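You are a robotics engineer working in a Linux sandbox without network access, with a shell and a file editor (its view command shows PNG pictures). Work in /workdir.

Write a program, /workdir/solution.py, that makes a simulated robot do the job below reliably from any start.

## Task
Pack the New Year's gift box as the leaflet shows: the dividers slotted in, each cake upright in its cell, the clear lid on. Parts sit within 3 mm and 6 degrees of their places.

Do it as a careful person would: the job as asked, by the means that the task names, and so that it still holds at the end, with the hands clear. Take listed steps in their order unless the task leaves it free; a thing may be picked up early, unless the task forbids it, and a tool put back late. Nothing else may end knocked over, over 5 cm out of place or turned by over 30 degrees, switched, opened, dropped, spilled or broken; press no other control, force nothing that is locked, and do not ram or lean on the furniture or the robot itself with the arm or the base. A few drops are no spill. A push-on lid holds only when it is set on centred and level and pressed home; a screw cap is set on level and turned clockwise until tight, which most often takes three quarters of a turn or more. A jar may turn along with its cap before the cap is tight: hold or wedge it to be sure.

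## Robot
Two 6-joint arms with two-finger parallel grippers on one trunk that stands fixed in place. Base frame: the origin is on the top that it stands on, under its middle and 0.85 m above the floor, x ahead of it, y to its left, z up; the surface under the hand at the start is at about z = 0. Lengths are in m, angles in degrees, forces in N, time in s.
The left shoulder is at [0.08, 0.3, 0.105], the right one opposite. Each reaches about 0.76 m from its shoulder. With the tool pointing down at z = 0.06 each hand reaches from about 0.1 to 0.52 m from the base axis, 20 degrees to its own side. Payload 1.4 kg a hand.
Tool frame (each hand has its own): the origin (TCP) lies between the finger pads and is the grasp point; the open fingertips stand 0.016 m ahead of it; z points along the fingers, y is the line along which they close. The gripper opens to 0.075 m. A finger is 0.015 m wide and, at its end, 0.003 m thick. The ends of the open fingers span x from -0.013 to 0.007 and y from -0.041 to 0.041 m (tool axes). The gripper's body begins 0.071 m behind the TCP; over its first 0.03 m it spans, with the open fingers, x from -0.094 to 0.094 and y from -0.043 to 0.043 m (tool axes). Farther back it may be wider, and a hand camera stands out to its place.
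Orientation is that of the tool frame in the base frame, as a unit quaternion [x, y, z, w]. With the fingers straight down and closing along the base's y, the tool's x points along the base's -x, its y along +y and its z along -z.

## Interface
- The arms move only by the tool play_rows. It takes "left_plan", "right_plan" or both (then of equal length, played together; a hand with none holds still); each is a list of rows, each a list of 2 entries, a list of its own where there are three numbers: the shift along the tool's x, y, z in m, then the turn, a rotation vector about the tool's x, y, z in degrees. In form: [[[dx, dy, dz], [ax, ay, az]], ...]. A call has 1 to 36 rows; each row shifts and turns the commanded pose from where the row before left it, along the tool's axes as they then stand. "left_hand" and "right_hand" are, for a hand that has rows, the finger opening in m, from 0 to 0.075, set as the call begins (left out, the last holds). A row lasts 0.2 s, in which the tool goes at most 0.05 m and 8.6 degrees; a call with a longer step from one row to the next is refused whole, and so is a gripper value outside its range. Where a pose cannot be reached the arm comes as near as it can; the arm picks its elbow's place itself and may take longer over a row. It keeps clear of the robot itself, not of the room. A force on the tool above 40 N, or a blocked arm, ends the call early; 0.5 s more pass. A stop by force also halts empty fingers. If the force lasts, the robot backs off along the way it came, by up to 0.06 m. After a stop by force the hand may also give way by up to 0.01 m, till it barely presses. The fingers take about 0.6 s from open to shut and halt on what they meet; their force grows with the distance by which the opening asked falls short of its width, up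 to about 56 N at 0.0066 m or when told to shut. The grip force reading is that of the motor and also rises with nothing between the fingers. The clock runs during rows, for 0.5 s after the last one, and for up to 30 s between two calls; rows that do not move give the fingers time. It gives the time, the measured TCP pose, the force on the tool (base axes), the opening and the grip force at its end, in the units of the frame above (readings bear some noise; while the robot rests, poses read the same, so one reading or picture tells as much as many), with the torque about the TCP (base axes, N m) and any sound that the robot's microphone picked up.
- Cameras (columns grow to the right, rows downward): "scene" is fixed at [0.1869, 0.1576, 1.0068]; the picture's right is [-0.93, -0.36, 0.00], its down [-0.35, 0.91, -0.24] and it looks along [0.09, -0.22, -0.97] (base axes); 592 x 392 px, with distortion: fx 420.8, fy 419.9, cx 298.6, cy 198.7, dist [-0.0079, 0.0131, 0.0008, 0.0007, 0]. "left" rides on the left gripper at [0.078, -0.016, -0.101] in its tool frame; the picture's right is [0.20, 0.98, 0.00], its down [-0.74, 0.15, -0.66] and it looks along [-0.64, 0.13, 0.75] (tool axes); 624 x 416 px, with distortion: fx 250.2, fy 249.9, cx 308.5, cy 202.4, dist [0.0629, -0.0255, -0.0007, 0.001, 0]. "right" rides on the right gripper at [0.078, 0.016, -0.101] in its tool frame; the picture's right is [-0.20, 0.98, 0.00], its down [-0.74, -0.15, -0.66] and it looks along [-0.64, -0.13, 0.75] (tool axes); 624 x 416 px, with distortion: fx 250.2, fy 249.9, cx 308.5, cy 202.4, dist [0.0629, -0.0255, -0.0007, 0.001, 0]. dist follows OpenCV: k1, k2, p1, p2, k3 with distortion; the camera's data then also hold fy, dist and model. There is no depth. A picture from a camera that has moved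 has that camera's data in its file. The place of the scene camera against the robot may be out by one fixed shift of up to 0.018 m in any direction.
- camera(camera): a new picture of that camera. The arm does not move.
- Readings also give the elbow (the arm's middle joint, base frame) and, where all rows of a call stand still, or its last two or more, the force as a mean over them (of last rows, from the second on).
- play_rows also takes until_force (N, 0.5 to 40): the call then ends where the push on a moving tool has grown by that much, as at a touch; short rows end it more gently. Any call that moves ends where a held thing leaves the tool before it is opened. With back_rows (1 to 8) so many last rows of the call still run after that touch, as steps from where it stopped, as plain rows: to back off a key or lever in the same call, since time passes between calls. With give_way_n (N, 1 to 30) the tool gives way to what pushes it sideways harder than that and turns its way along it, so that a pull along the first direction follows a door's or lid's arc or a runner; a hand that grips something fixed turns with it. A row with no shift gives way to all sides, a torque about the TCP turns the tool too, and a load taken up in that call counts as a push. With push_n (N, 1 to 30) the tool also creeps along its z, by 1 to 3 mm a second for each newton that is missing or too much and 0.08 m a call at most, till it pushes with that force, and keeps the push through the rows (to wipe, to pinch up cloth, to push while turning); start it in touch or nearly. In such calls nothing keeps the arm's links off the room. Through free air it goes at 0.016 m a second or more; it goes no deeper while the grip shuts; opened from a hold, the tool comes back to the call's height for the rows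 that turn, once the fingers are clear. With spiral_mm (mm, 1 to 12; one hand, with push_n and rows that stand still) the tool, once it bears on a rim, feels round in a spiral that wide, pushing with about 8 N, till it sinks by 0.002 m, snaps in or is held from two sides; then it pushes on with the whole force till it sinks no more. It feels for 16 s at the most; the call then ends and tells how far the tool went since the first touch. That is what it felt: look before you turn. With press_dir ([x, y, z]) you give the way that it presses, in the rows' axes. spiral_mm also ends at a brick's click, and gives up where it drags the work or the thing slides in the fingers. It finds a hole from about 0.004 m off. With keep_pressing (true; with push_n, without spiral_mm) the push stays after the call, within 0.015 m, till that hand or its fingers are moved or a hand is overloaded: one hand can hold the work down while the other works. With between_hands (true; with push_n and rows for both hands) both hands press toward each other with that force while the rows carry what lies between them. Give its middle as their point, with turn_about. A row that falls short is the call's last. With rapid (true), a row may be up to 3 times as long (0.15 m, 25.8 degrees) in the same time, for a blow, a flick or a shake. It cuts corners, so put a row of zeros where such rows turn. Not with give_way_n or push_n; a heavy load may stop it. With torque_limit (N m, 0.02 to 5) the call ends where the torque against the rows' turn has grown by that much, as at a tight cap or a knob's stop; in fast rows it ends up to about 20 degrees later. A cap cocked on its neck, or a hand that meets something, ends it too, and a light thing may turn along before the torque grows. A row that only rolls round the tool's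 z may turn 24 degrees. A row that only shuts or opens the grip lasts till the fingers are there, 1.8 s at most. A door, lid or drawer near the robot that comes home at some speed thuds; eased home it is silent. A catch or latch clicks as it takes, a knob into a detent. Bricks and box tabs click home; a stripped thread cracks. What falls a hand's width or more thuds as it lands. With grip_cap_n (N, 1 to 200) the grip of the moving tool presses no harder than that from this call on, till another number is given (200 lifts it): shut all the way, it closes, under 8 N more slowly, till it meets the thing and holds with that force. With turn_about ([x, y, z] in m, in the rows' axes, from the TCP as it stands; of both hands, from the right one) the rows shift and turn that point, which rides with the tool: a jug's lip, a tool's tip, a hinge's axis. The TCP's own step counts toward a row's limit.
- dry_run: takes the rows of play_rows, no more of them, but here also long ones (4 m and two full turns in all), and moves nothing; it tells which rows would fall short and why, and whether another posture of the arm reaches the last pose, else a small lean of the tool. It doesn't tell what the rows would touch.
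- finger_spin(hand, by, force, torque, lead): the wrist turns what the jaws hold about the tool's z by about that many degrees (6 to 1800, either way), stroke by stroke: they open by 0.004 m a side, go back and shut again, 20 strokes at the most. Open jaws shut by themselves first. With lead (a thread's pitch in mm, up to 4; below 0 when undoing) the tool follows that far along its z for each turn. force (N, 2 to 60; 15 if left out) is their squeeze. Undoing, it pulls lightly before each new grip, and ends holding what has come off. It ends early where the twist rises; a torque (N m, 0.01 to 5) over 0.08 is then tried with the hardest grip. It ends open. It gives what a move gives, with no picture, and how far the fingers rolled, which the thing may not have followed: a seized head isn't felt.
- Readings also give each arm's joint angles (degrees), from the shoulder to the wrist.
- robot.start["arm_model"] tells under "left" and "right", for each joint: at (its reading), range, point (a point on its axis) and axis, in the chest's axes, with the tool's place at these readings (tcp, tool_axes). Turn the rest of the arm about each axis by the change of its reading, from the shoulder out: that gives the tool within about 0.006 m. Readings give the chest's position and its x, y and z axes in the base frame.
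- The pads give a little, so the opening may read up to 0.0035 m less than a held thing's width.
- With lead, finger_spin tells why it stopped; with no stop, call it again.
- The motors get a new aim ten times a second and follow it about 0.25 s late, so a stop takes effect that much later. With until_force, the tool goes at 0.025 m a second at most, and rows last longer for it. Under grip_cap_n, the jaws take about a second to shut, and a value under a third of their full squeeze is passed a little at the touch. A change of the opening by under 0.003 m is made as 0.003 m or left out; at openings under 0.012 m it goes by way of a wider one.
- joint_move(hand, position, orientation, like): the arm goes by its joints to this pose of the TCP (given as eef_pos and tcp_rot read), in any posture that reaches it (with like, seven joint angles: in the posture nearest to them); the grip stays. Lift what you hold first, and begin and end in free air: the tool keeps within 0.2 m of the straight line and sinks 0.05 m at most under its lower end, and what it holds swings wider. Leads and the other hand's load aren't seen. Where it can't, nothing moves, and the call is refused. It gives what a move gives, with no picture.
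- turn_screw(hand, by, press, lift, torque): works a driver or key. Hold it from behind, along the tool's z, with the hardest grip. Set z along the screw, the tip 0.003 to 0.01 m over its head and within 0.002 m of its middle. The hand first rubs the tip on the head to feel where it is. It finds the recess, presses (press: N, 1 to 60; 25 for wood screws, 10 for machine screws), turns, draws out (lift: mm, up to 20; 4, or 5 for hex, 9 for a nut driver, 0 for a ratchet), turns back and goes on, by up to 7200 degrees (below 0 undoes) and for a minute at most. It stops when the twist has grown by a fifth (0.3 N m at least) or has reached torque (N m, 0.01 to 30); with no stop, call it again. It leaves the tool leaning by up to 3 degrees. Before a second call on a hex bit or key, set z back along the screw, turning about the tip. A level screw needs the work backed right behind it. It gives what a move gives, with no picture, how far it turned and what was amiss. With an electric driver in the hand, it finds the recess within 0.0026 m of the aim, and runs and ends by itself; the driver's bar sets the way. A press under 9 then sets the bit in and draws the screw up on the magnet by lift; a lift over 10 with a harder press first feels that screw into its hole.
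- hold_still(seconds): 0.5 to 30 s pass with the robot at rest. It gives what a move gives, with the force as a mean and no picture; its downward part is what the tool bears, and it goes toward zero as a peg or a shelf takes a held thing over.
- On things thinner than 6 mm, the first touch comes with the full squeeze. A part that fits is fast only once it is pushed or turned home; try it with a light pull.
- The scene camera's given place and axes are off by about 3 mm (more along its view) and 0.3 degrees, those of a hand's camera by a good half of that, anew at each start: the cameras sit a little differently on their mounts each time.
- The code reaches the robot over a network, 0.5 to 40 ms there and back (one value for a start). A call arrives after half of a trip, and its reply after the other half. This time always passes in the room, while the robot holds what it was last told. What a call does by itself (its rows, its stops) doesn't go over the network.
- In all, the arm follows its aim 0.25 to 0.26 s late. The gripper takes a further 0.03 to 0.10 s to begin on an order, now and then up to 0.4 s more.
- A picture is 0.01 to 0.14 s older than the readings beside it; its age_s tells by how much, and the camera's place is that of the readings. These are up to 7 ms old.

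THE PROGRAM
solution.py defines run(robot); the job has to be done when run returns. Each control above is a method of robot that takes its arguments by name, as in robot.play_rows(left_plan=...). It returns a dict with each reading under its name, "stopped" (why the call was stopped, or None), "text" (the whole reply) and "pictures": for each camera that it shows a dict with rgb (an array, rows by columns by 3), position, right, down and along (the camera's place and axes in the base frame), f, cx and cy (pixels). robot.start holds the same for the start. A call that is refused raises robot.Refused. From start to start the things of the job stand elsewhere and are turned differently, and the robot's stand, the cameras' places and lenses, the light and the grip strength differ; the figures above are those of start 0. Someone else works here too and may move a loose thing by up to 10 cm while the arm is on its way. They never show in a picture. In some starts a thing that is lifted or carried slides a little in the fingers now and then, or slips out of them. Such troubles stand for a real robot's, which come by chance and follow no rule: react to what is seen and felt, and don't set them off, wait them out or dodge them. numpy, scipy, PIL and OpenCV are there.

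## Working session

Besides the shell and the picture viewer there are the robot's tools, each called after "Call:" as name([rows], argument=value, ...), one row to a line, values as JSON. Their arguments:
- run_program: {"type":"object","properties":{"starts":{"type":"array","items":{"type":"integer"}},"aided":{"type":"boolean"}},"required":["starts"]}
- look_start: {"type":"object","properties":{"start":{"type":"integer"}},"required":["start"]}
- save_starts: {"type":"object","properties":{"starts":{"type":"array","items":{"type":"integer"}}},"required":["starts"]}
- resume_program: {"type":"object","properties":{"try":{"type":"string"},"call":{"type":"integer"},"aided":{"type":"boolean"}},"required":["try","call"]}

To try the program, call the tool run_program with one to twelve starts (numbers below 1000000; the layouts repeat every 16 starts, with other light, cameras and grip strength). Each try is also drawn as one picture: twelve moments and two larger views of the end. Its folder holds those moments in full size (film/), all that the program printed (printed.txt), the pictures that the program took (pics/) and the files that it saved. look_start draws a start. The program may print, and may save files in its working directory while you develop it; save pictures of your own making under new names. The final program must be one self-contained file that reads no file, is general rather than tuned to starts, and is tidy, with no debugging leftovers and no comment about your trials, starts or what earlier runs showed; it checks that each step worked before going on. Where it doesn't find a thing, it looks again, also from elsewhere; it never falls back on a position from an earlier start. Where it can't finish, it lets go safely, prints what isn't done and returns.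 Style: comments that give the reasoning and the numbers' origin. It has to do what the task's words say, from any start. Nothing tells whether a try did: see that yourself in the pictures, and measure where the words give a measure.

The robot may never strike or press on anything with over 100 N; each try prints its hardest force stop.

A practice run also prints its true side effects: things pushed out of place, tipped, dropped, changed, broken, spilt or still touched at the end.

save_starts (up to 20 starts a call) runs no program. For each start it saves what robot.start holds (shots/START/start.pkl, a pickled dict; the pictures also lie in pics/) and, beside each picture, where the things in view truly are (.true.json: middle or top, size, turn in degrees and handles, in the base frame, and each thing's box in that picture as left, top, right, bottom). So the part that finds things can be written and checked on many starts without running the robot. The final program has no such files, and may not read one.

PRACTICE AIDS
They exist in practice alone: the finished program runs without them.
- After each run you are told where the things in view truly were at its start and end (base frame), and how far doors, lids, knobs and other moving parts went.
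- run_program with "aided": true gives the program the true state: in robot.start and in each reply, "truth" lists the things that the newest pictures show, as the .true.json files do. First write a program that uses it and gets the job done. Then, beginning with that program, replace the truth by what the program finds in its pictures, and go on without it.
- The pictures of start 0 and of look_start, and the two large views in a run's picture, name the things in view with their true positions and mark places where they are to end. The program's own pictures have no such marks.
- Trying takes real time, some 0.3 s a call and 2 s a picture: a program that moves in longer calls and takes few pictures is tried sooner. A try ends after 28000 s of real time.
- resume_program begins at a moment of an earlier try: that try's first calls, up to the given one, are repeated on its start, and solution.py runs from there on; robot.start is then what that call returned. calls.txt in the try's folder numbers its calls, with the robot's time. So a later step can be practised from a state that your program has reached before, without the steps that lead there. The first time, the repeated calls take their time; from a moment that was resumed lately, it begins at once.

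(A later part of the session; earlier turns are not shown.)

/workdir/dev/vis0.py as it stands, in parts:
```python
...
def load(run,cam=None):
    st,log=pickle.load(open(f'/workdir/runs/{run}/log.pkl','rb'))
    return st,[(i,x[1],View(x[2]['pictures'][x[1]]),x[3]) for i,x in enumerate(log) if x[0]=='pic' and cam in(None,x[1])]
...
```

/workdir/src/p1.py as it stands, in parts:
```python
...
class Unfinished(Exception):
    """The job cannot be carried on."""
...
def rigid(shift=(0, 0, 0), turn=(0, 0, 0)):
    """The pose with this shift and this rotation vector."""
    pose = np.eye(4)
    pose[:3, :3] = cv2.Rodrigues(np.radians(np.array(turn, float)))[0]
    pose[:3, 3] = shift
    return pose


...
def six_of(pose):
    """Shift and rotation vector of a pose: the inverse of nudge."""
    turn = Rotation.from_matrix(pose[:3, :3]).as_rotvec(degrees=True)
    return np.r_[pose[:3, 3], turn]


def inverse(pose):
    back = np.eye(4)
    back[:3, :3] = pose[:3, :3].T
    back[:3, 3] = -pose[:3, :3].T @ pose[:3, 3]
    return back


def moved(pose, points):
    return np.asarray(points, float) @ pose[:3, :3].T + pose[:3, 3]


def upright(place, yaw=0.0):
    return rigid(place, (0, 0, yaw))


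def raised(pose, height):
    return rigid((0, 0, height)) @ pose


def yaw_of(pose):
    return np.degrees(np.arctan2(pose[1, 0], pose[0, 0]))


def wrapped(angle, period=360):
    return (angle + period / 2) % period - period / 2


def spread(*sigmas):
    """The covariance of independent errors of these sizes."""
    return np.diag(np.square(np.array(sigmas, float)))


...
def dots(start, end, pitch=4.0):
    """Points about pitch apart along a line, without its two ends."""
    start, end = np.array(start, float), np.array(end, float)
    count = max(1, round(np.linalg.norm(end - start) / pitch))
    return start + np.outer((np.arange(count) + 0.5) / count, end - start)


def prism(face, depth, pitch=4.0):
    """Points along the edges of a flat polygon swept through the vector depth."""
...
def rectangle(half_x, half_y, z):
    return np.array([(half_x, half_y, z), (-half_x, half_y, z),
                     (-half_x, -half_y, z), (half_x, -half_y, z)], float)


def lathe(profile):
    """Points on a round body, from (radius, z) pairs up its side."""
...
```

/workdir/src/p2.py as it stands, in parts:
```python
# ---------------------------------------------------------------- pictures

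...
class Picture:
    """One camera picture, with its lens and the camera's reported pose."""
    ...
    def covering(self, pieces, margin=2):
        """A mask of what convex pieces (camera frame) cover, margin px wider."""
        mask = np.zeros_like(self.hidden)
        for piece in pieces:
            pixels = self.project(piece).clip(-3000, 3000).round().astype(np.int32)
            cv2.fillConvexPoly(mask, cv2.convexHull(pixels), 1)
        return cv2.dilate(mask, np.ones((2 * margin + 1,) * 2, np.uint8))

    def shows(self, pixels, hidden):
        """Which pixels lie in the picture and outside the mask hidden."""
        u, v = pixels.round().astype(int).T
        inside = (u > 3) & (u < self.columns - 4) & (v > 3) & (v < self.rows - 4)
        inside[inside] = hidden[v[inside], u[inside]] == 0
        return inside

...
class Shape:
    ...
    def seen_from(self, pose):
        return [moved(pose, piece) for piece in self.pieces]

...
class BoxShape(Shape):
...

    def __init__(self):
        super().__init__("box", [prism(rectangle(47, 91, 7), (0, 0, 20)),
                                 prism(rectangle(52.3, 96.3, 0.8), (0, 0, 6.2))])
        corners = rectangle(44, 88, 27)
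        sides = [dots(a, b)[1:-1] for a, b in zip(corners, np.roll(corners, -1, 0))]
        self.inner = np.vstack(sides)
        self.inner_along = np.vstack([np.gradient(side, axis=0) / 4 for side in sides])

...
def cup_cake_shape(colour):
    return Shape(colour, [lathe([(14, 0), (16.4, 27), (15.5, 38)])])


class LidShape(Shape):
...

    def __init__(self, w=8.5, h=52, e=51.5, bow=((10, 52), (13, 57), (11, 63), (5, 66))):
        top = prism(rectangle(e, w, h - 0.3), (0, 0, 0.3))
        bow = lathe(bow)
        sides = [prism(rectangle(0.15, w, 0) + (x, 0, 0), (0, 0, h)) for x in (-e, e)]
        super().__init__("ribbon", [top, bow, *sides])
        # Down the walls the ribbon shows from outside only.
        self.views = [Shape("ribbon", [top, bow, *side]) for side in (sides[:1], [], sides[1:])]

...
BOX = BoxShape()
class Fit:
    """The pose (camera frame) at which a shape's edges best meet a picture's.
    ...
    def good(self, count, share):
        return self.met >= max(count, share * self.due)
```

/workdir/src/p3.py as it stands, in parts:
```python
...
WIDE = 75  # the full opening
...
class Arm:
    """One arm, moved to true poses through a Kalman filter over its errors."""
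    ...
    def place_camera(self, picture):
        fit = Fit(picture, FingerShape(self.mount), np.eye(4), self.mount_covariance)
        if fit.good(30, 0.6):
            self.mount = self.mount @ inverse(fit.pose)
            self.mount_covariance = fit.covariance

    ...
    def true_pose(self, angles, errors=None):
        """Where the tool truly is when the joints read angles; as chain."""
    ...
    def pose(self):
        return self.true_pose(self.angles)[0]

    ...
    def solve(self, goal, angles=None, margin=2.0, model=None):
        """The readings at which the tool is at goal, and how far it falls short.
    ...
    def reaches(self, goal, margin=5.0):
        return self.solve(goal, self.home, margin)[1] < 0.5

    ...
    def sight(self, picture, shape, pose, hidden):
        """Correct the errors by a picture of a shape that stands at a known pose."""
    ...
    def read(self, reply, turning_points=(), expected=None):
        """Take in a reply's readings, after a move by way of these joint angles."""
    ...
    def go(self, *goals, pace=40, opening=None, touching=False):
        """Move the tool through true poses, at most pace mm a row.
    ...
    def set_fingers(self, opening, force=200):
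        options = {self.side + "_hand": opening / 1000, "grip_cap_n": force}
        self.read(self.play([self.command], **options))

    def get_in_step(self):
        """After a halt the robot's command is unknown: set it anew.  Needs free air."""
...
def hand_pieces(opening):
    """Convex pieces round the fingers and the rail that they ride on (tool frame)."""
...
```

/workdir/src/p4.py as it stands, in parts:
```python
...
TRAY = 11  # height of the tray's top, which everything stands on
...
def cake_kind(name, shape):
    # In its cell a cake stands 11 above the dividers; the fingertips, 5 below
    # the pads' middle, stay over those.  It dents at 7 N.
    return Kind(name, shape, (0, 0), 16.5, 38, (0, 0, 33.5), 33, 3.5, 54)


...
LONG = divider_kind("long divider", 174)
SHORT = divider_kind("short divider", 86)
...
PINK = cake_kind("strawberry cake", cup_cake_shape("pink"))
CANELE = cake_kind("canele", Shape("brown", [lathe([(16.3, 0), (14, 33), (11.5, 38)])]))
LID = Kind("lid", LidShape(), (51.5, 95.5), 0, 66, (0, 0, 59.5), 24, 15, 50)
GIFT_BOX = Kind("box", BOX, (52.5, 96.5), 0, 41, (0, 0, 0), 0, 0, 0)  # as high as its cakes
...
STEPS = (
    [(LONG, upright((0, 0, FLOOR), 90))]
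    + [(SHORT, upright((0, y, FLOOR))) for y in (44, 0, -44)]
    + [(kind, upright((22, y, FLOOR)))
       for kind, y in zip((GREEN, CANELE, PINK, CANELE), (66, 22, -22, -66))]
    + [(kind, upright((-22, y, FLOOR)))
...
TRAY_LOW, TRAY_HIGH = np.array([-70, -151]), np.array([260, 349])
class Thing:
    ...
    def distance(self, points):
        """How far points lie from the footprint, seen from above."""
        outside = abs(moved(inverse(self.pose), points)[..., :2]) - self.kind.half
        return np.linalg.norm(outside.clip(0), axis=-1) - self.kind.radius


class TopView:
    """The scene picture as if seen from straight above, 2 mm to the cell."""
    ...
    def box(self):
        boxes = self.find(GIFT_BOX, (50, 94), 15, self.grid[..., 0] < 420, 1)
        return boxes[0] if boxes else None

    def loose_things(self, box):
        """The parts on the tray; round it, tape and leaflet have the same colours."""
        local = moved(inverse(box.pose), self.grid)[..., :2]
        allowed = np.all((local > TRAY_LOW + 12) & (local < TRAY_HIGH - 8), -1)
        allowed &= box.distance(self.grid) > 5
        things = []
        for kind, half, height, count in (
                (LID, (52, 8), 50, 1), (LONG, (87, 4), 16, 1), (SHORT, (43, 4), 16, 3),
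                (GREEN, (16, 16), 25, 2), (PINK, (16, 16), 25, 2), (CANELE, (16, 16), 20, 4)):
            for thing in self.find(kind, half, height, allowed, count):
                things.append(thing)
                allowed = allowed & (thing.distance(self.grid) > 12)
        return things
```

View /workdir/v/a.png

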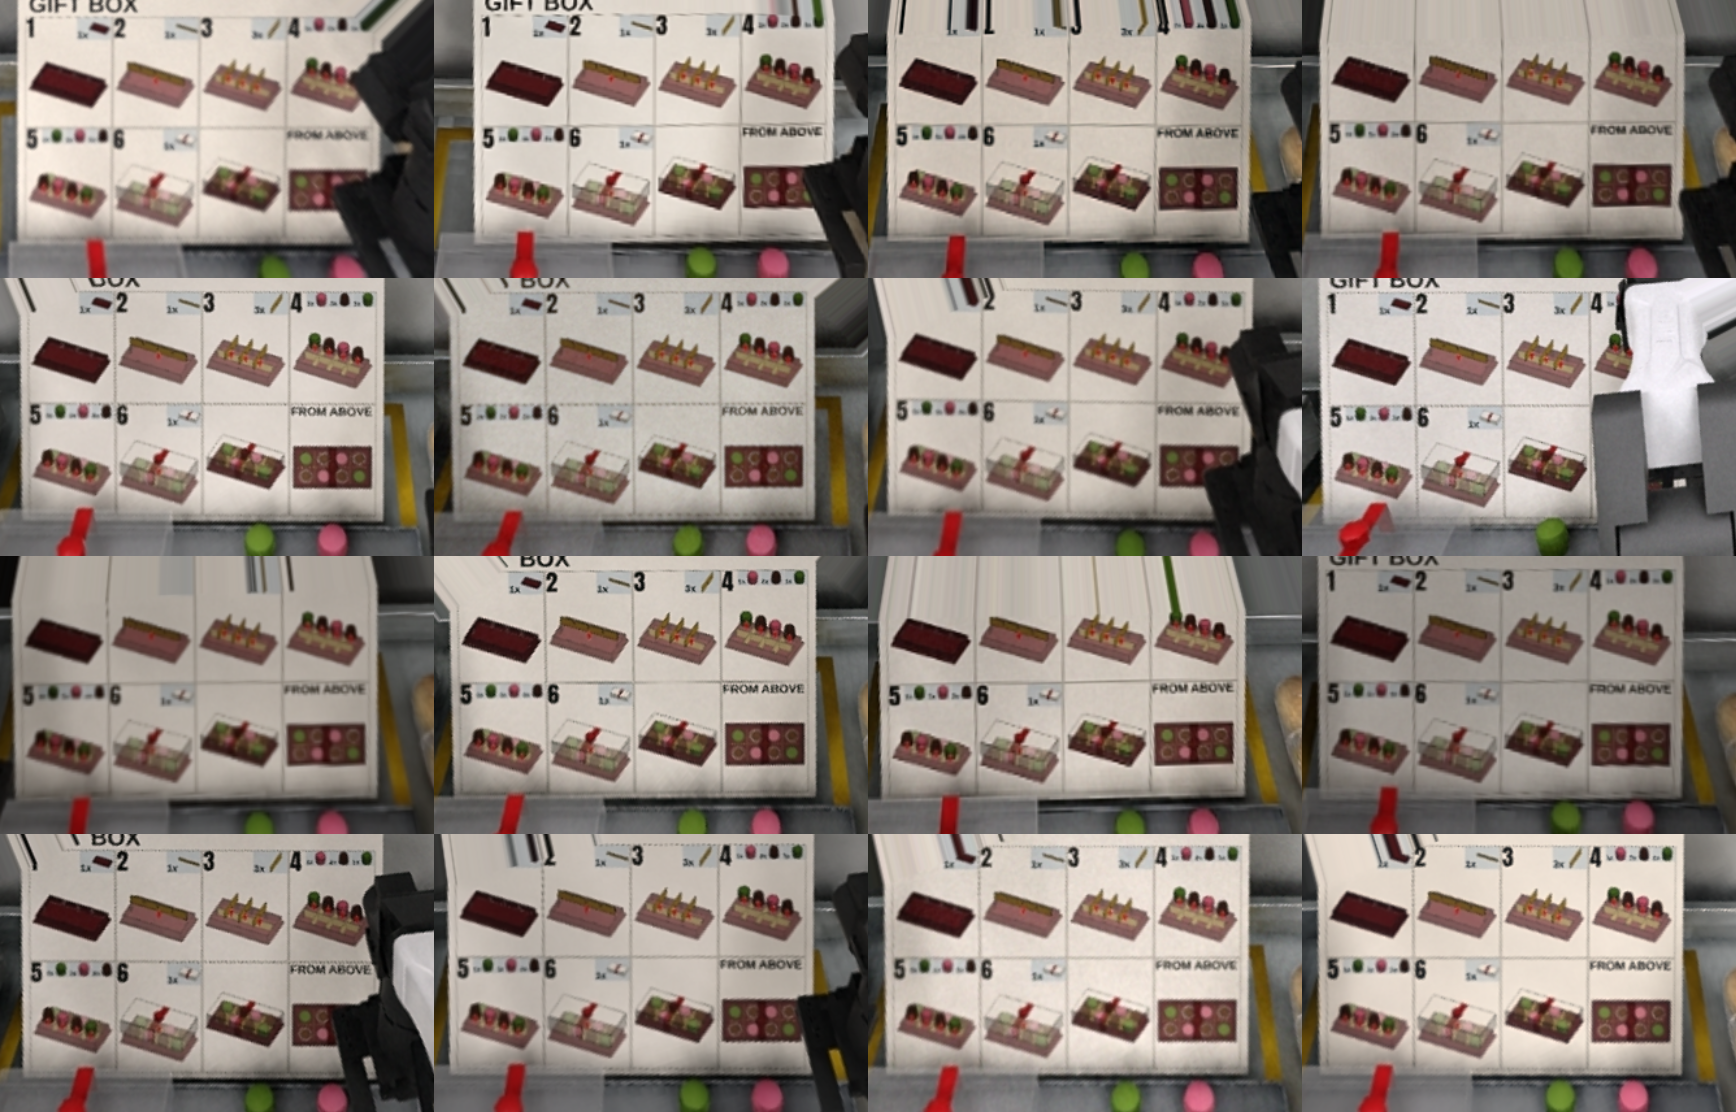

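```bash
cd /workdir/src && python3 - <<'E'
s=open('p2.py').read()
s=s.replace("lathe([(14, 0), (16.4, 27), (15.5, 38)])","lathe([(14.7, 0), (16.6, 25.5), (14.7, 33.8)])")
a=s.index('    def __init__(self, w=8.5');b=s.index('        super().__init__("ribbon"')
s=s[:a]+'''    def __init__(self):
        top = prism(rectangle(51.5, 9, 45.1), (0, 0, 0.3), 3)
        bow = lathe([(13.3, 45.4), (14.5, 59), (7.8, 63)])[::2]
        sides = [prism(rectangle(0.15, 9, 0) + (x, 0, 0), (0, 0, 45.4), 3) for x in (-51.5, 51.5)]
'''+s[b:]
open('p2.py','w').write(s)
s=open('p4.py').read().replace("[(16.3, 0), (14, 33), (11.5, 38)]","[(16.2, 0), (13.8, 32.4), (12.8, 35.6)]").replace("(0, 0, 59.5), 24, 15, 50","(0, 0, 53), 27, 15, 56").replace("(LID, (52, 8), 50, 1)","(LID, (52, 8), 42, 1)").replace("(0, 0, 33.5), 33","(0, 0, 33), 33")
open('p4.py','w').write(s)
E
cat > p5.py <<'E'
# ---------------------------------------------------------------- the job

PADS = (0, 0, 11)  # tool frame: the part of the fingers that takes hold
# The gripper's body, as the robot's description bounds it.
BODY = np.array([(x, y, -71) for x in (-94, -47, 0, 47, 94) for y in (-43, 0, 43)], float)


def hand_pose(point, yaw, lean):
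    """The tool with its pads at point, the fingers leaning toward the direction yaw."""
    return upright(point, yaw) @ rigid(turn=(0, 180 - lean, 0)) @ inverse(rigid(PADS))


def hold_of(kind, lean):
    """The tool in the part's frame.  Leaning lowers the tips' near corner, so rise."""
    return hand_pose(kind.grip + (0, 0, lean / 10), 0, lean)


class Move:
    """How one arm takes a thing to a place: its lean, and the thing's two yaws."""

    def __init__(self, cost, arm, thing, hold, yaw, goal):
        self.cost, self.arm, self.thing, self.hold, self.yaw, self.goal = cost, arm, thing, hold, yaw, goal


class Job:
    def __init__(self, robot):
        self.robot = robot
        self.arms = [Arm(robot, "right"), Arm(robot, "left")]
        self.box, self.loose, self.packed = None, [], []
        self.load, self.held = None, None  # the thing in hand, and its pose in the tool frame
        self.busy, self.calibrated = list(self.arms), []

    # -- getting about

    def clear(self, pose, opening, ignore=None, gap=9):
        """Whether the hand and its load keep gap away from everything at this pose."""
        points = [BODY, *hand_pieces(opening)[:4]]
        if self.load:
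            foot = self.load.kind.foot
            rim = np.vstack([foot] + [dots(a, b, 12) for a, b in zip(foot, np.roll(foot, 1, 0))])
            points.append(moved(self.held, rim))
        points = moved(pose, np.vstack(points))
        x, y, z = moved(inverse(self.box.pose), points).T
        # Behind the tray leans the leaflet, at 65 degrees; left of it stands the
        # scale, 70 above it; on the right lie flat packets.
        if np.any((x > 268 + 0.47 * z) | (y > TRAY_HIGH[1] + 20) & (z < 70 + gap)
                  | (y < TRAY_LOW[1] - 10) & (z < 35 + gap)):
            return False
        return not any(np.any((thing.distance(points) < gap) & (z < thing.kind.height + gap))
                       for thing in [self.box] + self.loose if thing not in (ignore, self.load))

    def travel(self, arm, goal, opening=None):
        """Go to goal, or above it: at the lowest level that passes over everything."""
        for other in self.busy:
            if other is not arm:
                self.park(other)
        self.busy = [arm]
        start, gape = arm.pose, max(arm.opening, opening or 0)
        for level in np.arange(max(start[2, 3], goal[2, 3]), 200, 8):
            ends = [raised(pose, level - pose[2, 3]) for pose in (start, goal)]
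            first, last = (arm.solve(pose)[0] for pose in ends)
            count = 2 + int(np.linalg.norm(six_of(inverse(start) @ goal) * (1, 1, 1, 2, 2, 2)) / 10)
            if all(self.clear(arm.true_pose(angles)[0], gape)
                   for angles in np.linspace(first, last, count)):
                break
        else:
            ends = [raised(pose, max(0, 160 - pose[2, 3])) for pose in (start, goal)]
        if ends[0][2, 3] > start[2, 3] + 2:
            arm.go(ends[0], pace=20)
        arm.get_in_step()
        arm.go(ends[1], pace=25 if self.load else 40, opening=opening)

    def park(self, arm):
        """Draw the arm back beside the tray, out of the other's way and of the picture."""
        outward = np.sign(arm.pivots[0, 1])
        place = arm.pivots[0] * (1, 1, 0) + (190, 70 * outward, 140)
        goal = hand_pose(place, arm.bearing(place), 0)
        arm.go(raised(arm.pose, max(0, 140 - arm.pose[2, 3])), pace=25)
        arm.get_in_step()
        arm.go(goal, opening=WIDE)
        self.busy = [other for other in self.busy if other is not arm]

    # -- looking

    def survey(self):
        """Find the box and the loose parts in the scene camera's picture."""
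        for arm in self.busy:
            self.park(arm)
        view = TopView(Picture(self.robot.camera(camera="scene")["pictures"]["scene"]))
        self.box = self.box or view.box()
        if self.box is None:
            raise Unfinished("the box is not to be seen")
        self.loose = view.loose_things(self.box)

    def look(self, arm):
        """Take a picture from the hand, and correct the arm by the box if it shows."""
        picture = arm.picture()
        things = [(thing.kind, inverse(arm.camera) @ thing.pose)
                  for thing in self.packed if thing.kind.round]
        if self.load:
            things.append((self.load.kind, inverse(arm.mount) @ self.held))
        pieces = [piece for kind, pose in things for piece in kind.shape.seen_from(pose)]
        picture.box_seen = arm.sight(picture, BOX, self.box.pose, picture.covering(pieces, 4))
        return picture

    def calibrate(self, arm):
        """Look at the box from several sides, so that the arm learns its errors."""
        seen = 0
        for turn, height in ((0, 125), (40, 100), (-40, 100), (0, 90), (20, 140), (-20, 140)):
            for short in range(-20, 200, 20):
                bearing = arm.bearing(self.box.place)
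                place = moved(upright(self.box.place, bearing + turn), (-short, 0, height))
                goal = hand_pose(place, bearing + turn, 0)
                if arm.reaches(goal):
                    self.travel(arm, goal, WIDE)
                    picture = self.look(arm)
                    arm.place_camera(picture)
                    seen += picture.box_seen
                    break
            if seen == 3:
                self.calibrated.append(arm)
                return
        raise Unfinished(f"the {arm.side} hand's camera does not make out the box")

    def spot(self, arm, picture, thing, doubt):
        """Fit a standing thing to a hand's picture, starting from its believed pose."""
        camera = inverse(arm.camera)
        # Where things of one colour overlap, there is no edge between them.
        pieces = [piece for other in self.loose + self.packed
                  if other is not thing and other.kind.shape.colour == thing.kind.shape.colour
                  for piece in other.kind.shape.seen_from(camera @ other.pose)]
        fit = Fit(picture, thing.kind.shape, camera @ thing.pose, spread(*doubt),
                  picture.covering(pieces))
        return fit if fit.good(25, 0.5) else None

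    def follow(self, arm, thing, doubt):
        """Look at a loose thing and note where it stands; False if it isn't there."""
        fit = self.spot(arm, self.look(arm), thing, (doubt, doubt, 2.5, 0.7, 0.7, doubt / 3))
        if fit:
            turn = 0 if thing.kind.round else fit.change[5]
            thing.pose = upright(moved(thing.pose, fit.change[:3]), yaw_of(thing.pose) + turn)
        return bool(fit)

    def follow_load(self, arm, picture, doubt):
        """Note how the load sits in the fingers; False if it isn't made out."""
        kind = self.load.kind
        fit = Fit(picture, kind.shape, inverse(arm.mount) @ self.held, spread(*doubt))
        if fit.good(20, 0.45):
            self.held = arm.mount @ fit.pose
        return fit.good(20, 0.45)

    # -- planning

    def turnings(self, arm, kind, pose):
        """The yaws at which a part may be taken or set down, the easiest first."""
        bearing = arm.bearing(pose[:3, 3])
        if kind.round:
            return [(abs(turn) / 10, bearing + turn) for turn in (0, 25, -25, 50, -50, 75, -75)]
        yaws = yaw_of(pose) + np.array([0, 180])
        return sorted((abs(wrapped(yaw - bearing)) / 10, yaw) for yaw in yaws)

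    def stance(self, arm, thing, hold, pose, loose):
        """The easiest yaw at which the arm can work at pose, as (cost, yaw), or None."""
        for cost, yaw in self.turnings(arm, thing.kind, pose):
            tool = upright(pose[:3, 3], yaw) @ hold
            if (arm.reaches(tool) and arm.reaches(raised(tool, 45), 3)
                    and (not loose or self.clear(tool, thing.kind.gape, thing, 4))):
                return cost, yaw
        return None

    def plan(self, things, goal, arms, into_box=True):
        """The easiest Move of one of these things to goal, or None."""
        best = None
        for lean in (0, 7, 14, 21):
            for arm in arms:
                hold = hold_of(things[0].kind, lean)
                end = self.stance(arm, things[0], hold, goal, not into_box)
                for thing in things if end else ():
                    start = self.stance(arm, thing, hold, thing.pose, True)
                    if start:
                        cost = (lean + start[0] + end[0] + 2 * (arm not in self.busy)
                                + np.linalg.norm(thing.place - goal[:3, 3]) / 100)
                        if best is None or cost < best.cost:
                            best = Move(cost, arm, thing, hold, start[1], upright(goal[:3, 3], end[1]))
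            if best and best.cost < lean + 7:
                break
        return best

    def free_places(self, thing):
        """Bare places on the tray for a thing, the roomiest first."""
        grid = np.mgrid[TRAY_LOW[0] + 40:TRAY_HIGH[0] - 40:20, TRAY_LOW[1] + 40:TRAY_HIGH[1] - 40:20, :1]
        places = moved(self.box.pose, grid.reshape(3, -1).T)
        room = np.min([other.distance(places) for other in [self.box] + self.loose
                       if other is not thing], 0)
        return places[np.argsort(-room)[:np.sum(room > 40)]]

    def plan_relay(self, things, goal):
        """A Move to a free place from which the other arm can reach goal, or None."""
        for place in self.free_places(None):
            between = Thing(things[0].kind, upright(place, yaw_of(things[0].pose)))
            for arm, other in (self.arms, self.arms[::-1]):
                if self.plan([between], goal, [other]):
                    move = self.plan(things, between.pose, [arm], False)
                    if move:
                        return move
        return None

    # -- handling

    def take(self, move):
        """Grasp and lift a thing.  False if it isn't where it was, or isn't held."""
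        arm, thing, kind = move.arm, move.thing, move.thing.kind
        thing.pose = upright(thing.place, move.yaw)
        over = kind.height - kind.grip[2] + 5  # the lift that brings the tips level with its top
        self.travel(arm, raised(thing.pose @ move.hold, over + 22), WIDE)
        if not self.follow(arm, thing, 7):
            return False
        arm.go(raised(thing.pose @ move.hold, over + 6), pace=15, opening=kind.gape)
        for lift in (over + 6, 0):
            for _ in range(4):
                if not self.follow(arm, thing, 2):
                    return False
                off = six_of(inverse(raised(thing.pose @ move.hold, lift)) @ arm.pose)
                if np.all(abs(off) < ((3, 2.5, 4, 3, 3, 3) if lift else (2, 1.3, 1.2, 2, 2, 1.5))):
                    break
                arm.go(raised(thing.pose @ move.hold, lift), pace=10)
            if lift:
                arm.go(thing.pose @ move.hold, pace=10)
        arm.set_fingers(0, kind.force)
        if abs(arm.opening - kind.width) > 9:
            return False
        # The pads have drawn the thing into their middle plane.
        self.load, self.held = thing, inverse(arm.pose) @ thing.pose
        centre = moved(self.held, kind.grip)
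        lean = np.degrees(np.arctan2(self.held[0, 2], self.held[2, 2]))
        self.held = rigid(centre * (1, 0, 1), (0, lean, 0)) @ rigid(-kind.grip)
        start = arm.pose
        arm.go(raised(start, 14), raised(start, 30), pace=10)
        return self.follow_load(arm, self.look(arm), (1, 0.5, 1, 0.5, 1, 0.5 if kind is not LID else 2))

    def aim(self, arm, goal, tolerance):
        """Bring the load's foot to goal, looking again after each step."""
        kind = self.load.kind
        doubt = (1, 0.1, 1, 0.1, 1, 0.1) if kind in (LONG, SHORT) else (1, 0.5, 1, 1, 2, 1)
        for attempt in range(7):
            if not self.follow_load(arm, self.look(arm), doubt):
                return False
            foot = kind.foot * (not kind.round)
            off = moved(inverse(goal) @ arm.pose @ self.held, foot) - foot
            slack = 1 + attempt / 6
            if abs(off[:, :2]).max() < tolerance * slack and abs(off[:, 2]).max() < 3 * slack:
                return True
            arm.go(goal @ inverse(self.held), pace=12)
        return False

    def put(self, arm, goal, into_box):
        """Set the load down at goal and let go.  False if that didn't come about."""
        thing, kind = self.load, self.load.kind
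        # Its foot is aimed 5 above the dividers, whose top is 30 above the tray.
        lift = TRAY + 35 - goal[2, 3] if into_box else 12
        self.travel(arm, raised(goal, lift) @ inverse(self.held))
        if not self.aim(arm, raised(goal, lift), 0.9 if into_box else 4):
            return False
        if into_box:
            arm.go(raised(goal, lift - 16) @ inverse(self.held), pace=6, touching=not kind.round)
            self.follow_load(arm, self.look(arm), (1, 0.1, 1, 0.1, 1, 0.1))
            if (arm.pose @ self.held)[2, 3] > goal[2, 3] + lift - 12:
                return False
        if kind.round and into_box:
            arm.go(raised(goal, 5) @ inverse(self.held), pace=6)
            self.aim(arm, raised(goal, 5), 0.9)
        arm.go(raised(goal, -1 if kind.round else -3) @ inverse(self.held), pace=5, touching=True)
        self.look(arm)
        thing.pose = goal
        self.let_go(arm)
        return True

    def let_go(self, arm):
        """Open by 4 mm a side, which the next cake leaves room for, and rise."""
        self.load = None
        arm.set_fingers(max(arm.opening + 8, 14))
        start = arm.pose
        arm.go(raised(start, 15), raised(start, 30), pace=10)

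    def step(self, kind, slot):
        goal = self.box.pose @ slot
        for _ in range(5):
            things = [thing for thing in self.loose if thing.kind is kind]
            if not things:
                self.survey()
                continue
            move = self.plan(things, goal, self.arms)
            direct = move is not None
            move = move or self.plan_relay(things, goal)
            if move is None:
                raise Unfinished(f"no arm can bring a {kind.name} to its place")
            if move.arm not in self.calibrated:
                self.calibrate(move.arm)
            if not self.take(move):
                if self.load:
                    raise Unfinished("lost sight of the load")
                self.let_go(move.arm)
                self.survey()
                continue
            if not self.put(move.arm, move.goal, direct):
                raise Unfinished("put failed")
            if direct:
                self.loose.remove(move.thing)
                self.packed.append(move.thing)
                self.spot(move.arm, self.look(move.arm), move.thing, (2, 2, 2, 1, 1, 1))
                return
        raise Unfinished(f"a {kind.name} could not be packed")


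def run(robot):
    job = Job(robot)
    try:
        job.survey()
        for kind, slot in STEPS:
            job.step(kind, slot)
        job.survey()
    except (Unfinished, Halted) as reason:
        print("Not done:", reason)
E
cat > log.py <<'E'


# ================= DEV LOGGING (not part of the final program)
import pickle as _pk, traceback as _tb
_LOG=[]
def _strip(r):
    r=dict(r)
    if r.get('pictures'): r['pictures']={c:{k:v for k,v in p.items() if k!='rgb'} for c,p in r['pictures'].items()}
    return r
class _Rec:
    def __init__(s,robot): s._r=robot;s.start=robot.start;s.Refused=robot.Refused
    def __getattr__(s,n):
        f=getattr(s._r,n)
        def call(**k):
            r=f(**k);_LOG.append((n,k,_strip(r)));return r
        return call
_run=run
def run(robot):
    try: _run(_Rec(robot))
    except Exception: print(_tb.format_exc()[-1500:])
    _pk.dump((robot.start,_LOG),open('log.pkl','wb'))
E
cat > /workdir/build.sh <<'E'
#!/bin/sh
cd /workdir/src; cat p1.py p2.py p3.py p4.py p5.py > ../solution.py; [ "$1" = final ] || cat log.py >> ../solution.py; python3 -m py_compile ../solution.py
E
chmod +x /workdir/build.sh; /workdir/build.sh; cd ../dev; cat > plan.py <<'E'
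from lib import *
import time
class R: pass
for i in range(16):
    r=R();r.start=start(i);j=Job(r);V=TopView(Picture(r.start['pictures']['scene']));j.box=V.box();j.loose=V.loose_things(j.box);o=[];t=time.time()
    for kind,slot in STEPS:
        goal=j.box.pose@slot
        for k in range(2):
            th=[t_ for t_ in j.loose if t_.kind is kind]
            if not th: o.append('none');break
            m=j.plan(th,goal,j.arms);d=m is not None;m=m or j.plan_relay(th,goal)
            if not m: o.append(kind.name[:2]+':FAIL');break
            j.busy=[m.arm];lean=180-abs(six_of(m.hold)[4])
            o.append('%s%s:%s%.0f/%.0f/%.0f'%('' if d else '*',kind.name[:2],m.arm.side[0].upper(),lean,wrapped(m.yaw-m.arm.bearing(m.thing.place)),wrapped(yaw_of(m.goal)-m.arm.bearing(m.goal[:3,3]))))
            if d: j.loose.remove(m.thing);break
            m.thing.pose=m.goal
    print(i,' '.join(o),'%.0fs'%(time.time()-t),flush=True)
E
python3 plan.py
```

```text
0 lo:R0/69/50 sh:R0/63/-48 sh:R0/65/-40 sh:R0/67/-31 gr:R7/0/0 ca:R14/0/0 st:R7/0/0 ca:R14/0/0 ca:L14/0/0 st:L21/0/0 *ca:L0/0/0 ca:R0/50/0 gr:R7/0/0 li:FAIL 14s
1 lo:R0/66/46 sh:R0/59/-50 sh:R0/61/-44 sh:R0/64/-36 gr:L7/0/0 ca:L14/0/0 st:R7/0/0 *ca:L0/0/0 ca:R7/0/0 ca:L7/0/0 st:L14/0/0 ca:L14/0/0 gr:R14/0/0 *li:L21/22/37 li:R21/-66/-44 6s
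2 lo:R0/67/49 sh:R0/61/-48 sh:R0/64/-41 sh:R0/65/-33 gr:L7/0/0 ca:L14/0/0 st:R7/0/0 ca:R21/0/0 ca:L7/0/0 st:L14/0/0 ca:L21/0/0 gr:R14/0/0 *li:L21/24/36 li:R21/-66/-41 3s
3 lo:R0/69/51 sh:R0/63/-46 sh:R0/65/-39 sh:R0/67/-31 gr:R14/0/0 ca:R14/0/0 st:R7/0/0 ca:R21/0/0 ca:L7/0/0 st:L14/0/0 ca:L21/0/0 gr:R14/0/0 *li:L21/24/39 li:R21/-68/-39 3s
4 lo:R0/-110/55 sh:R0/65/-41 sh:R0/67/-35 sh:R0/68/-27 gr:L7/0/0 ca:L14/0/0 st:L21/0/0 *ca:L0/0/0 ca:R7/0/0 ca:L0/0/50 st:R21/0/0 ca:L14/0/0 gr:R21/0/0 *li:L14/25/43 li:R21/-59/-35 5s
5 lo:R0/-112/53 sh:R0/63/-43 sh:R0/65/-37 sh:R0/67/-30 gr:L0/0/50 ca:L7/0/0 st:L14/0/0 *ca:L0/0/0 ca:R7/0/0 ca:L0/0/0 st:R21/0/0 ca:L14/0/0 gr:R21/0/0 li:L21/24/64 3s
6 lo:R0/65/46 sh:R0/58/-50 sh:R0/61/-44 sh:R0/64/-36 gr:L7/0/0 ca:L14/0/0 st:R7/0/0 ca:R21/0/0 ca:L7/0/0 st:L14/0/0 ca:L21/0/0 gr:R14/0/0 *li:L21/22/34 li:R21/-68/-44 3s
7 lo:R0/61/43 sh:R0/57/-53 sh:R0/-25/-47 sh:R0/60/-39 gr:L7/0/0 ca:L14/0/0 st:R21/0/0 *ca:L0/0/0 ca:R7/0/0 ca:L0/0/50 st:L7/0/0 ca:L14/0/0 gr:R14/0/0 *li:L21/21/35 li:R21/-68/-47 7s
8 lo:R14/67/52 sh:R0/62/-43 sh:R0/63/-38 sh:R0/65/-31 gr:L0/0/0 ca:L7/0/0 st:L14/0/0 ca:L21/0/0 ca:L0/0/0 st:R21/0/0 ca:L7/0/0 gr:FAIL li:L14/24/65 41s
9 lo:R0/-111/54 sh:R0/64/-42 sh:R0/66/-36 sh:R0/67/-29 gr:L0/0/50 ca:L7/0/0 st:L14/0/0 *ca:L0/0/0 ca:R7/0/0 ca:L0/0/0 st:R21/0/0 ca:L14/0/0 gr:FAIL li:L21/25/64 46s
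10 lo:R0/-110/55 sh:R0/65/-41 sh:R0/67/-35 sh:R0/69/-28 gr:L7/0/0 ca:L14/0/0 st:L21/0/0 *ca:L0/0/0 ca:R7/0/0 ca:L0/0/50 st:R21/0/0 ca:L14/0/0 gr:R21/0/0 *li:L14/25/45 li:R21/-60/-35 5s
11 lo:R0/-114/49 sh:R0/60/-47 sh:R0/62/-41 sh:R0/64/-35 gr:L0/0/0 ca:L7/0/0 st:L14/0/0 ca:L21/0/0 ca:L0/0/0 st:R14/0/0 ca:L14/0/0 gr:R21/0/0 li:L14/22/62 2s
12 lo:R0/67/46 sh:R0/60/-50 sh:R0/62/-44 sh:R0/65/-35 gr:R7/0/0 ca:R14/0/0 st:R7/0/0 ca:R21/0/0 ca:L7/0/0 st:L14/0/0 ca:L21/0/0 gr:R7/0/0 *li:L21/24/37 li:R14/-69/-44 3s
13 lo:R0/67/48 sh:R0/61/-48 sh:R0/63/-42 sh:R0/65/-33 gr:R14/0/0 ca:R14/0/0 st:R7/0/0 ca:R21/0/0 ca:L7/0/0 st:L14/0/0 ca:L21/0/0 gr:R14/0/0 *li:L21/22/34 li:R21/-67/-42 3s
14 lo:R14/66/50 sh:R0/60/-45 sh:R0/62/-40 sh:R0/64/-34 gr:L0/0/0 ca:L7/0/0 st:L14/0/0 ca:L21/0/0 ca:L0/0/0 st:R21/0/0 ca:L7/0/0 gr:FAIL li:L14/22/64 45s
15 lo:R14/68/54 sh:R0/63/-42 sh:R0/65/-36 sh:R0/67/-29 gr:L0/0/50 ca:L14/0/0 st:L14/0/0 *ca:L0/0/0 ca:R14/0/0 ca:L0/0/0 st:R21/0/0 ca:L14/0/0 gr:FAIL li:L21/23/62 46s
```

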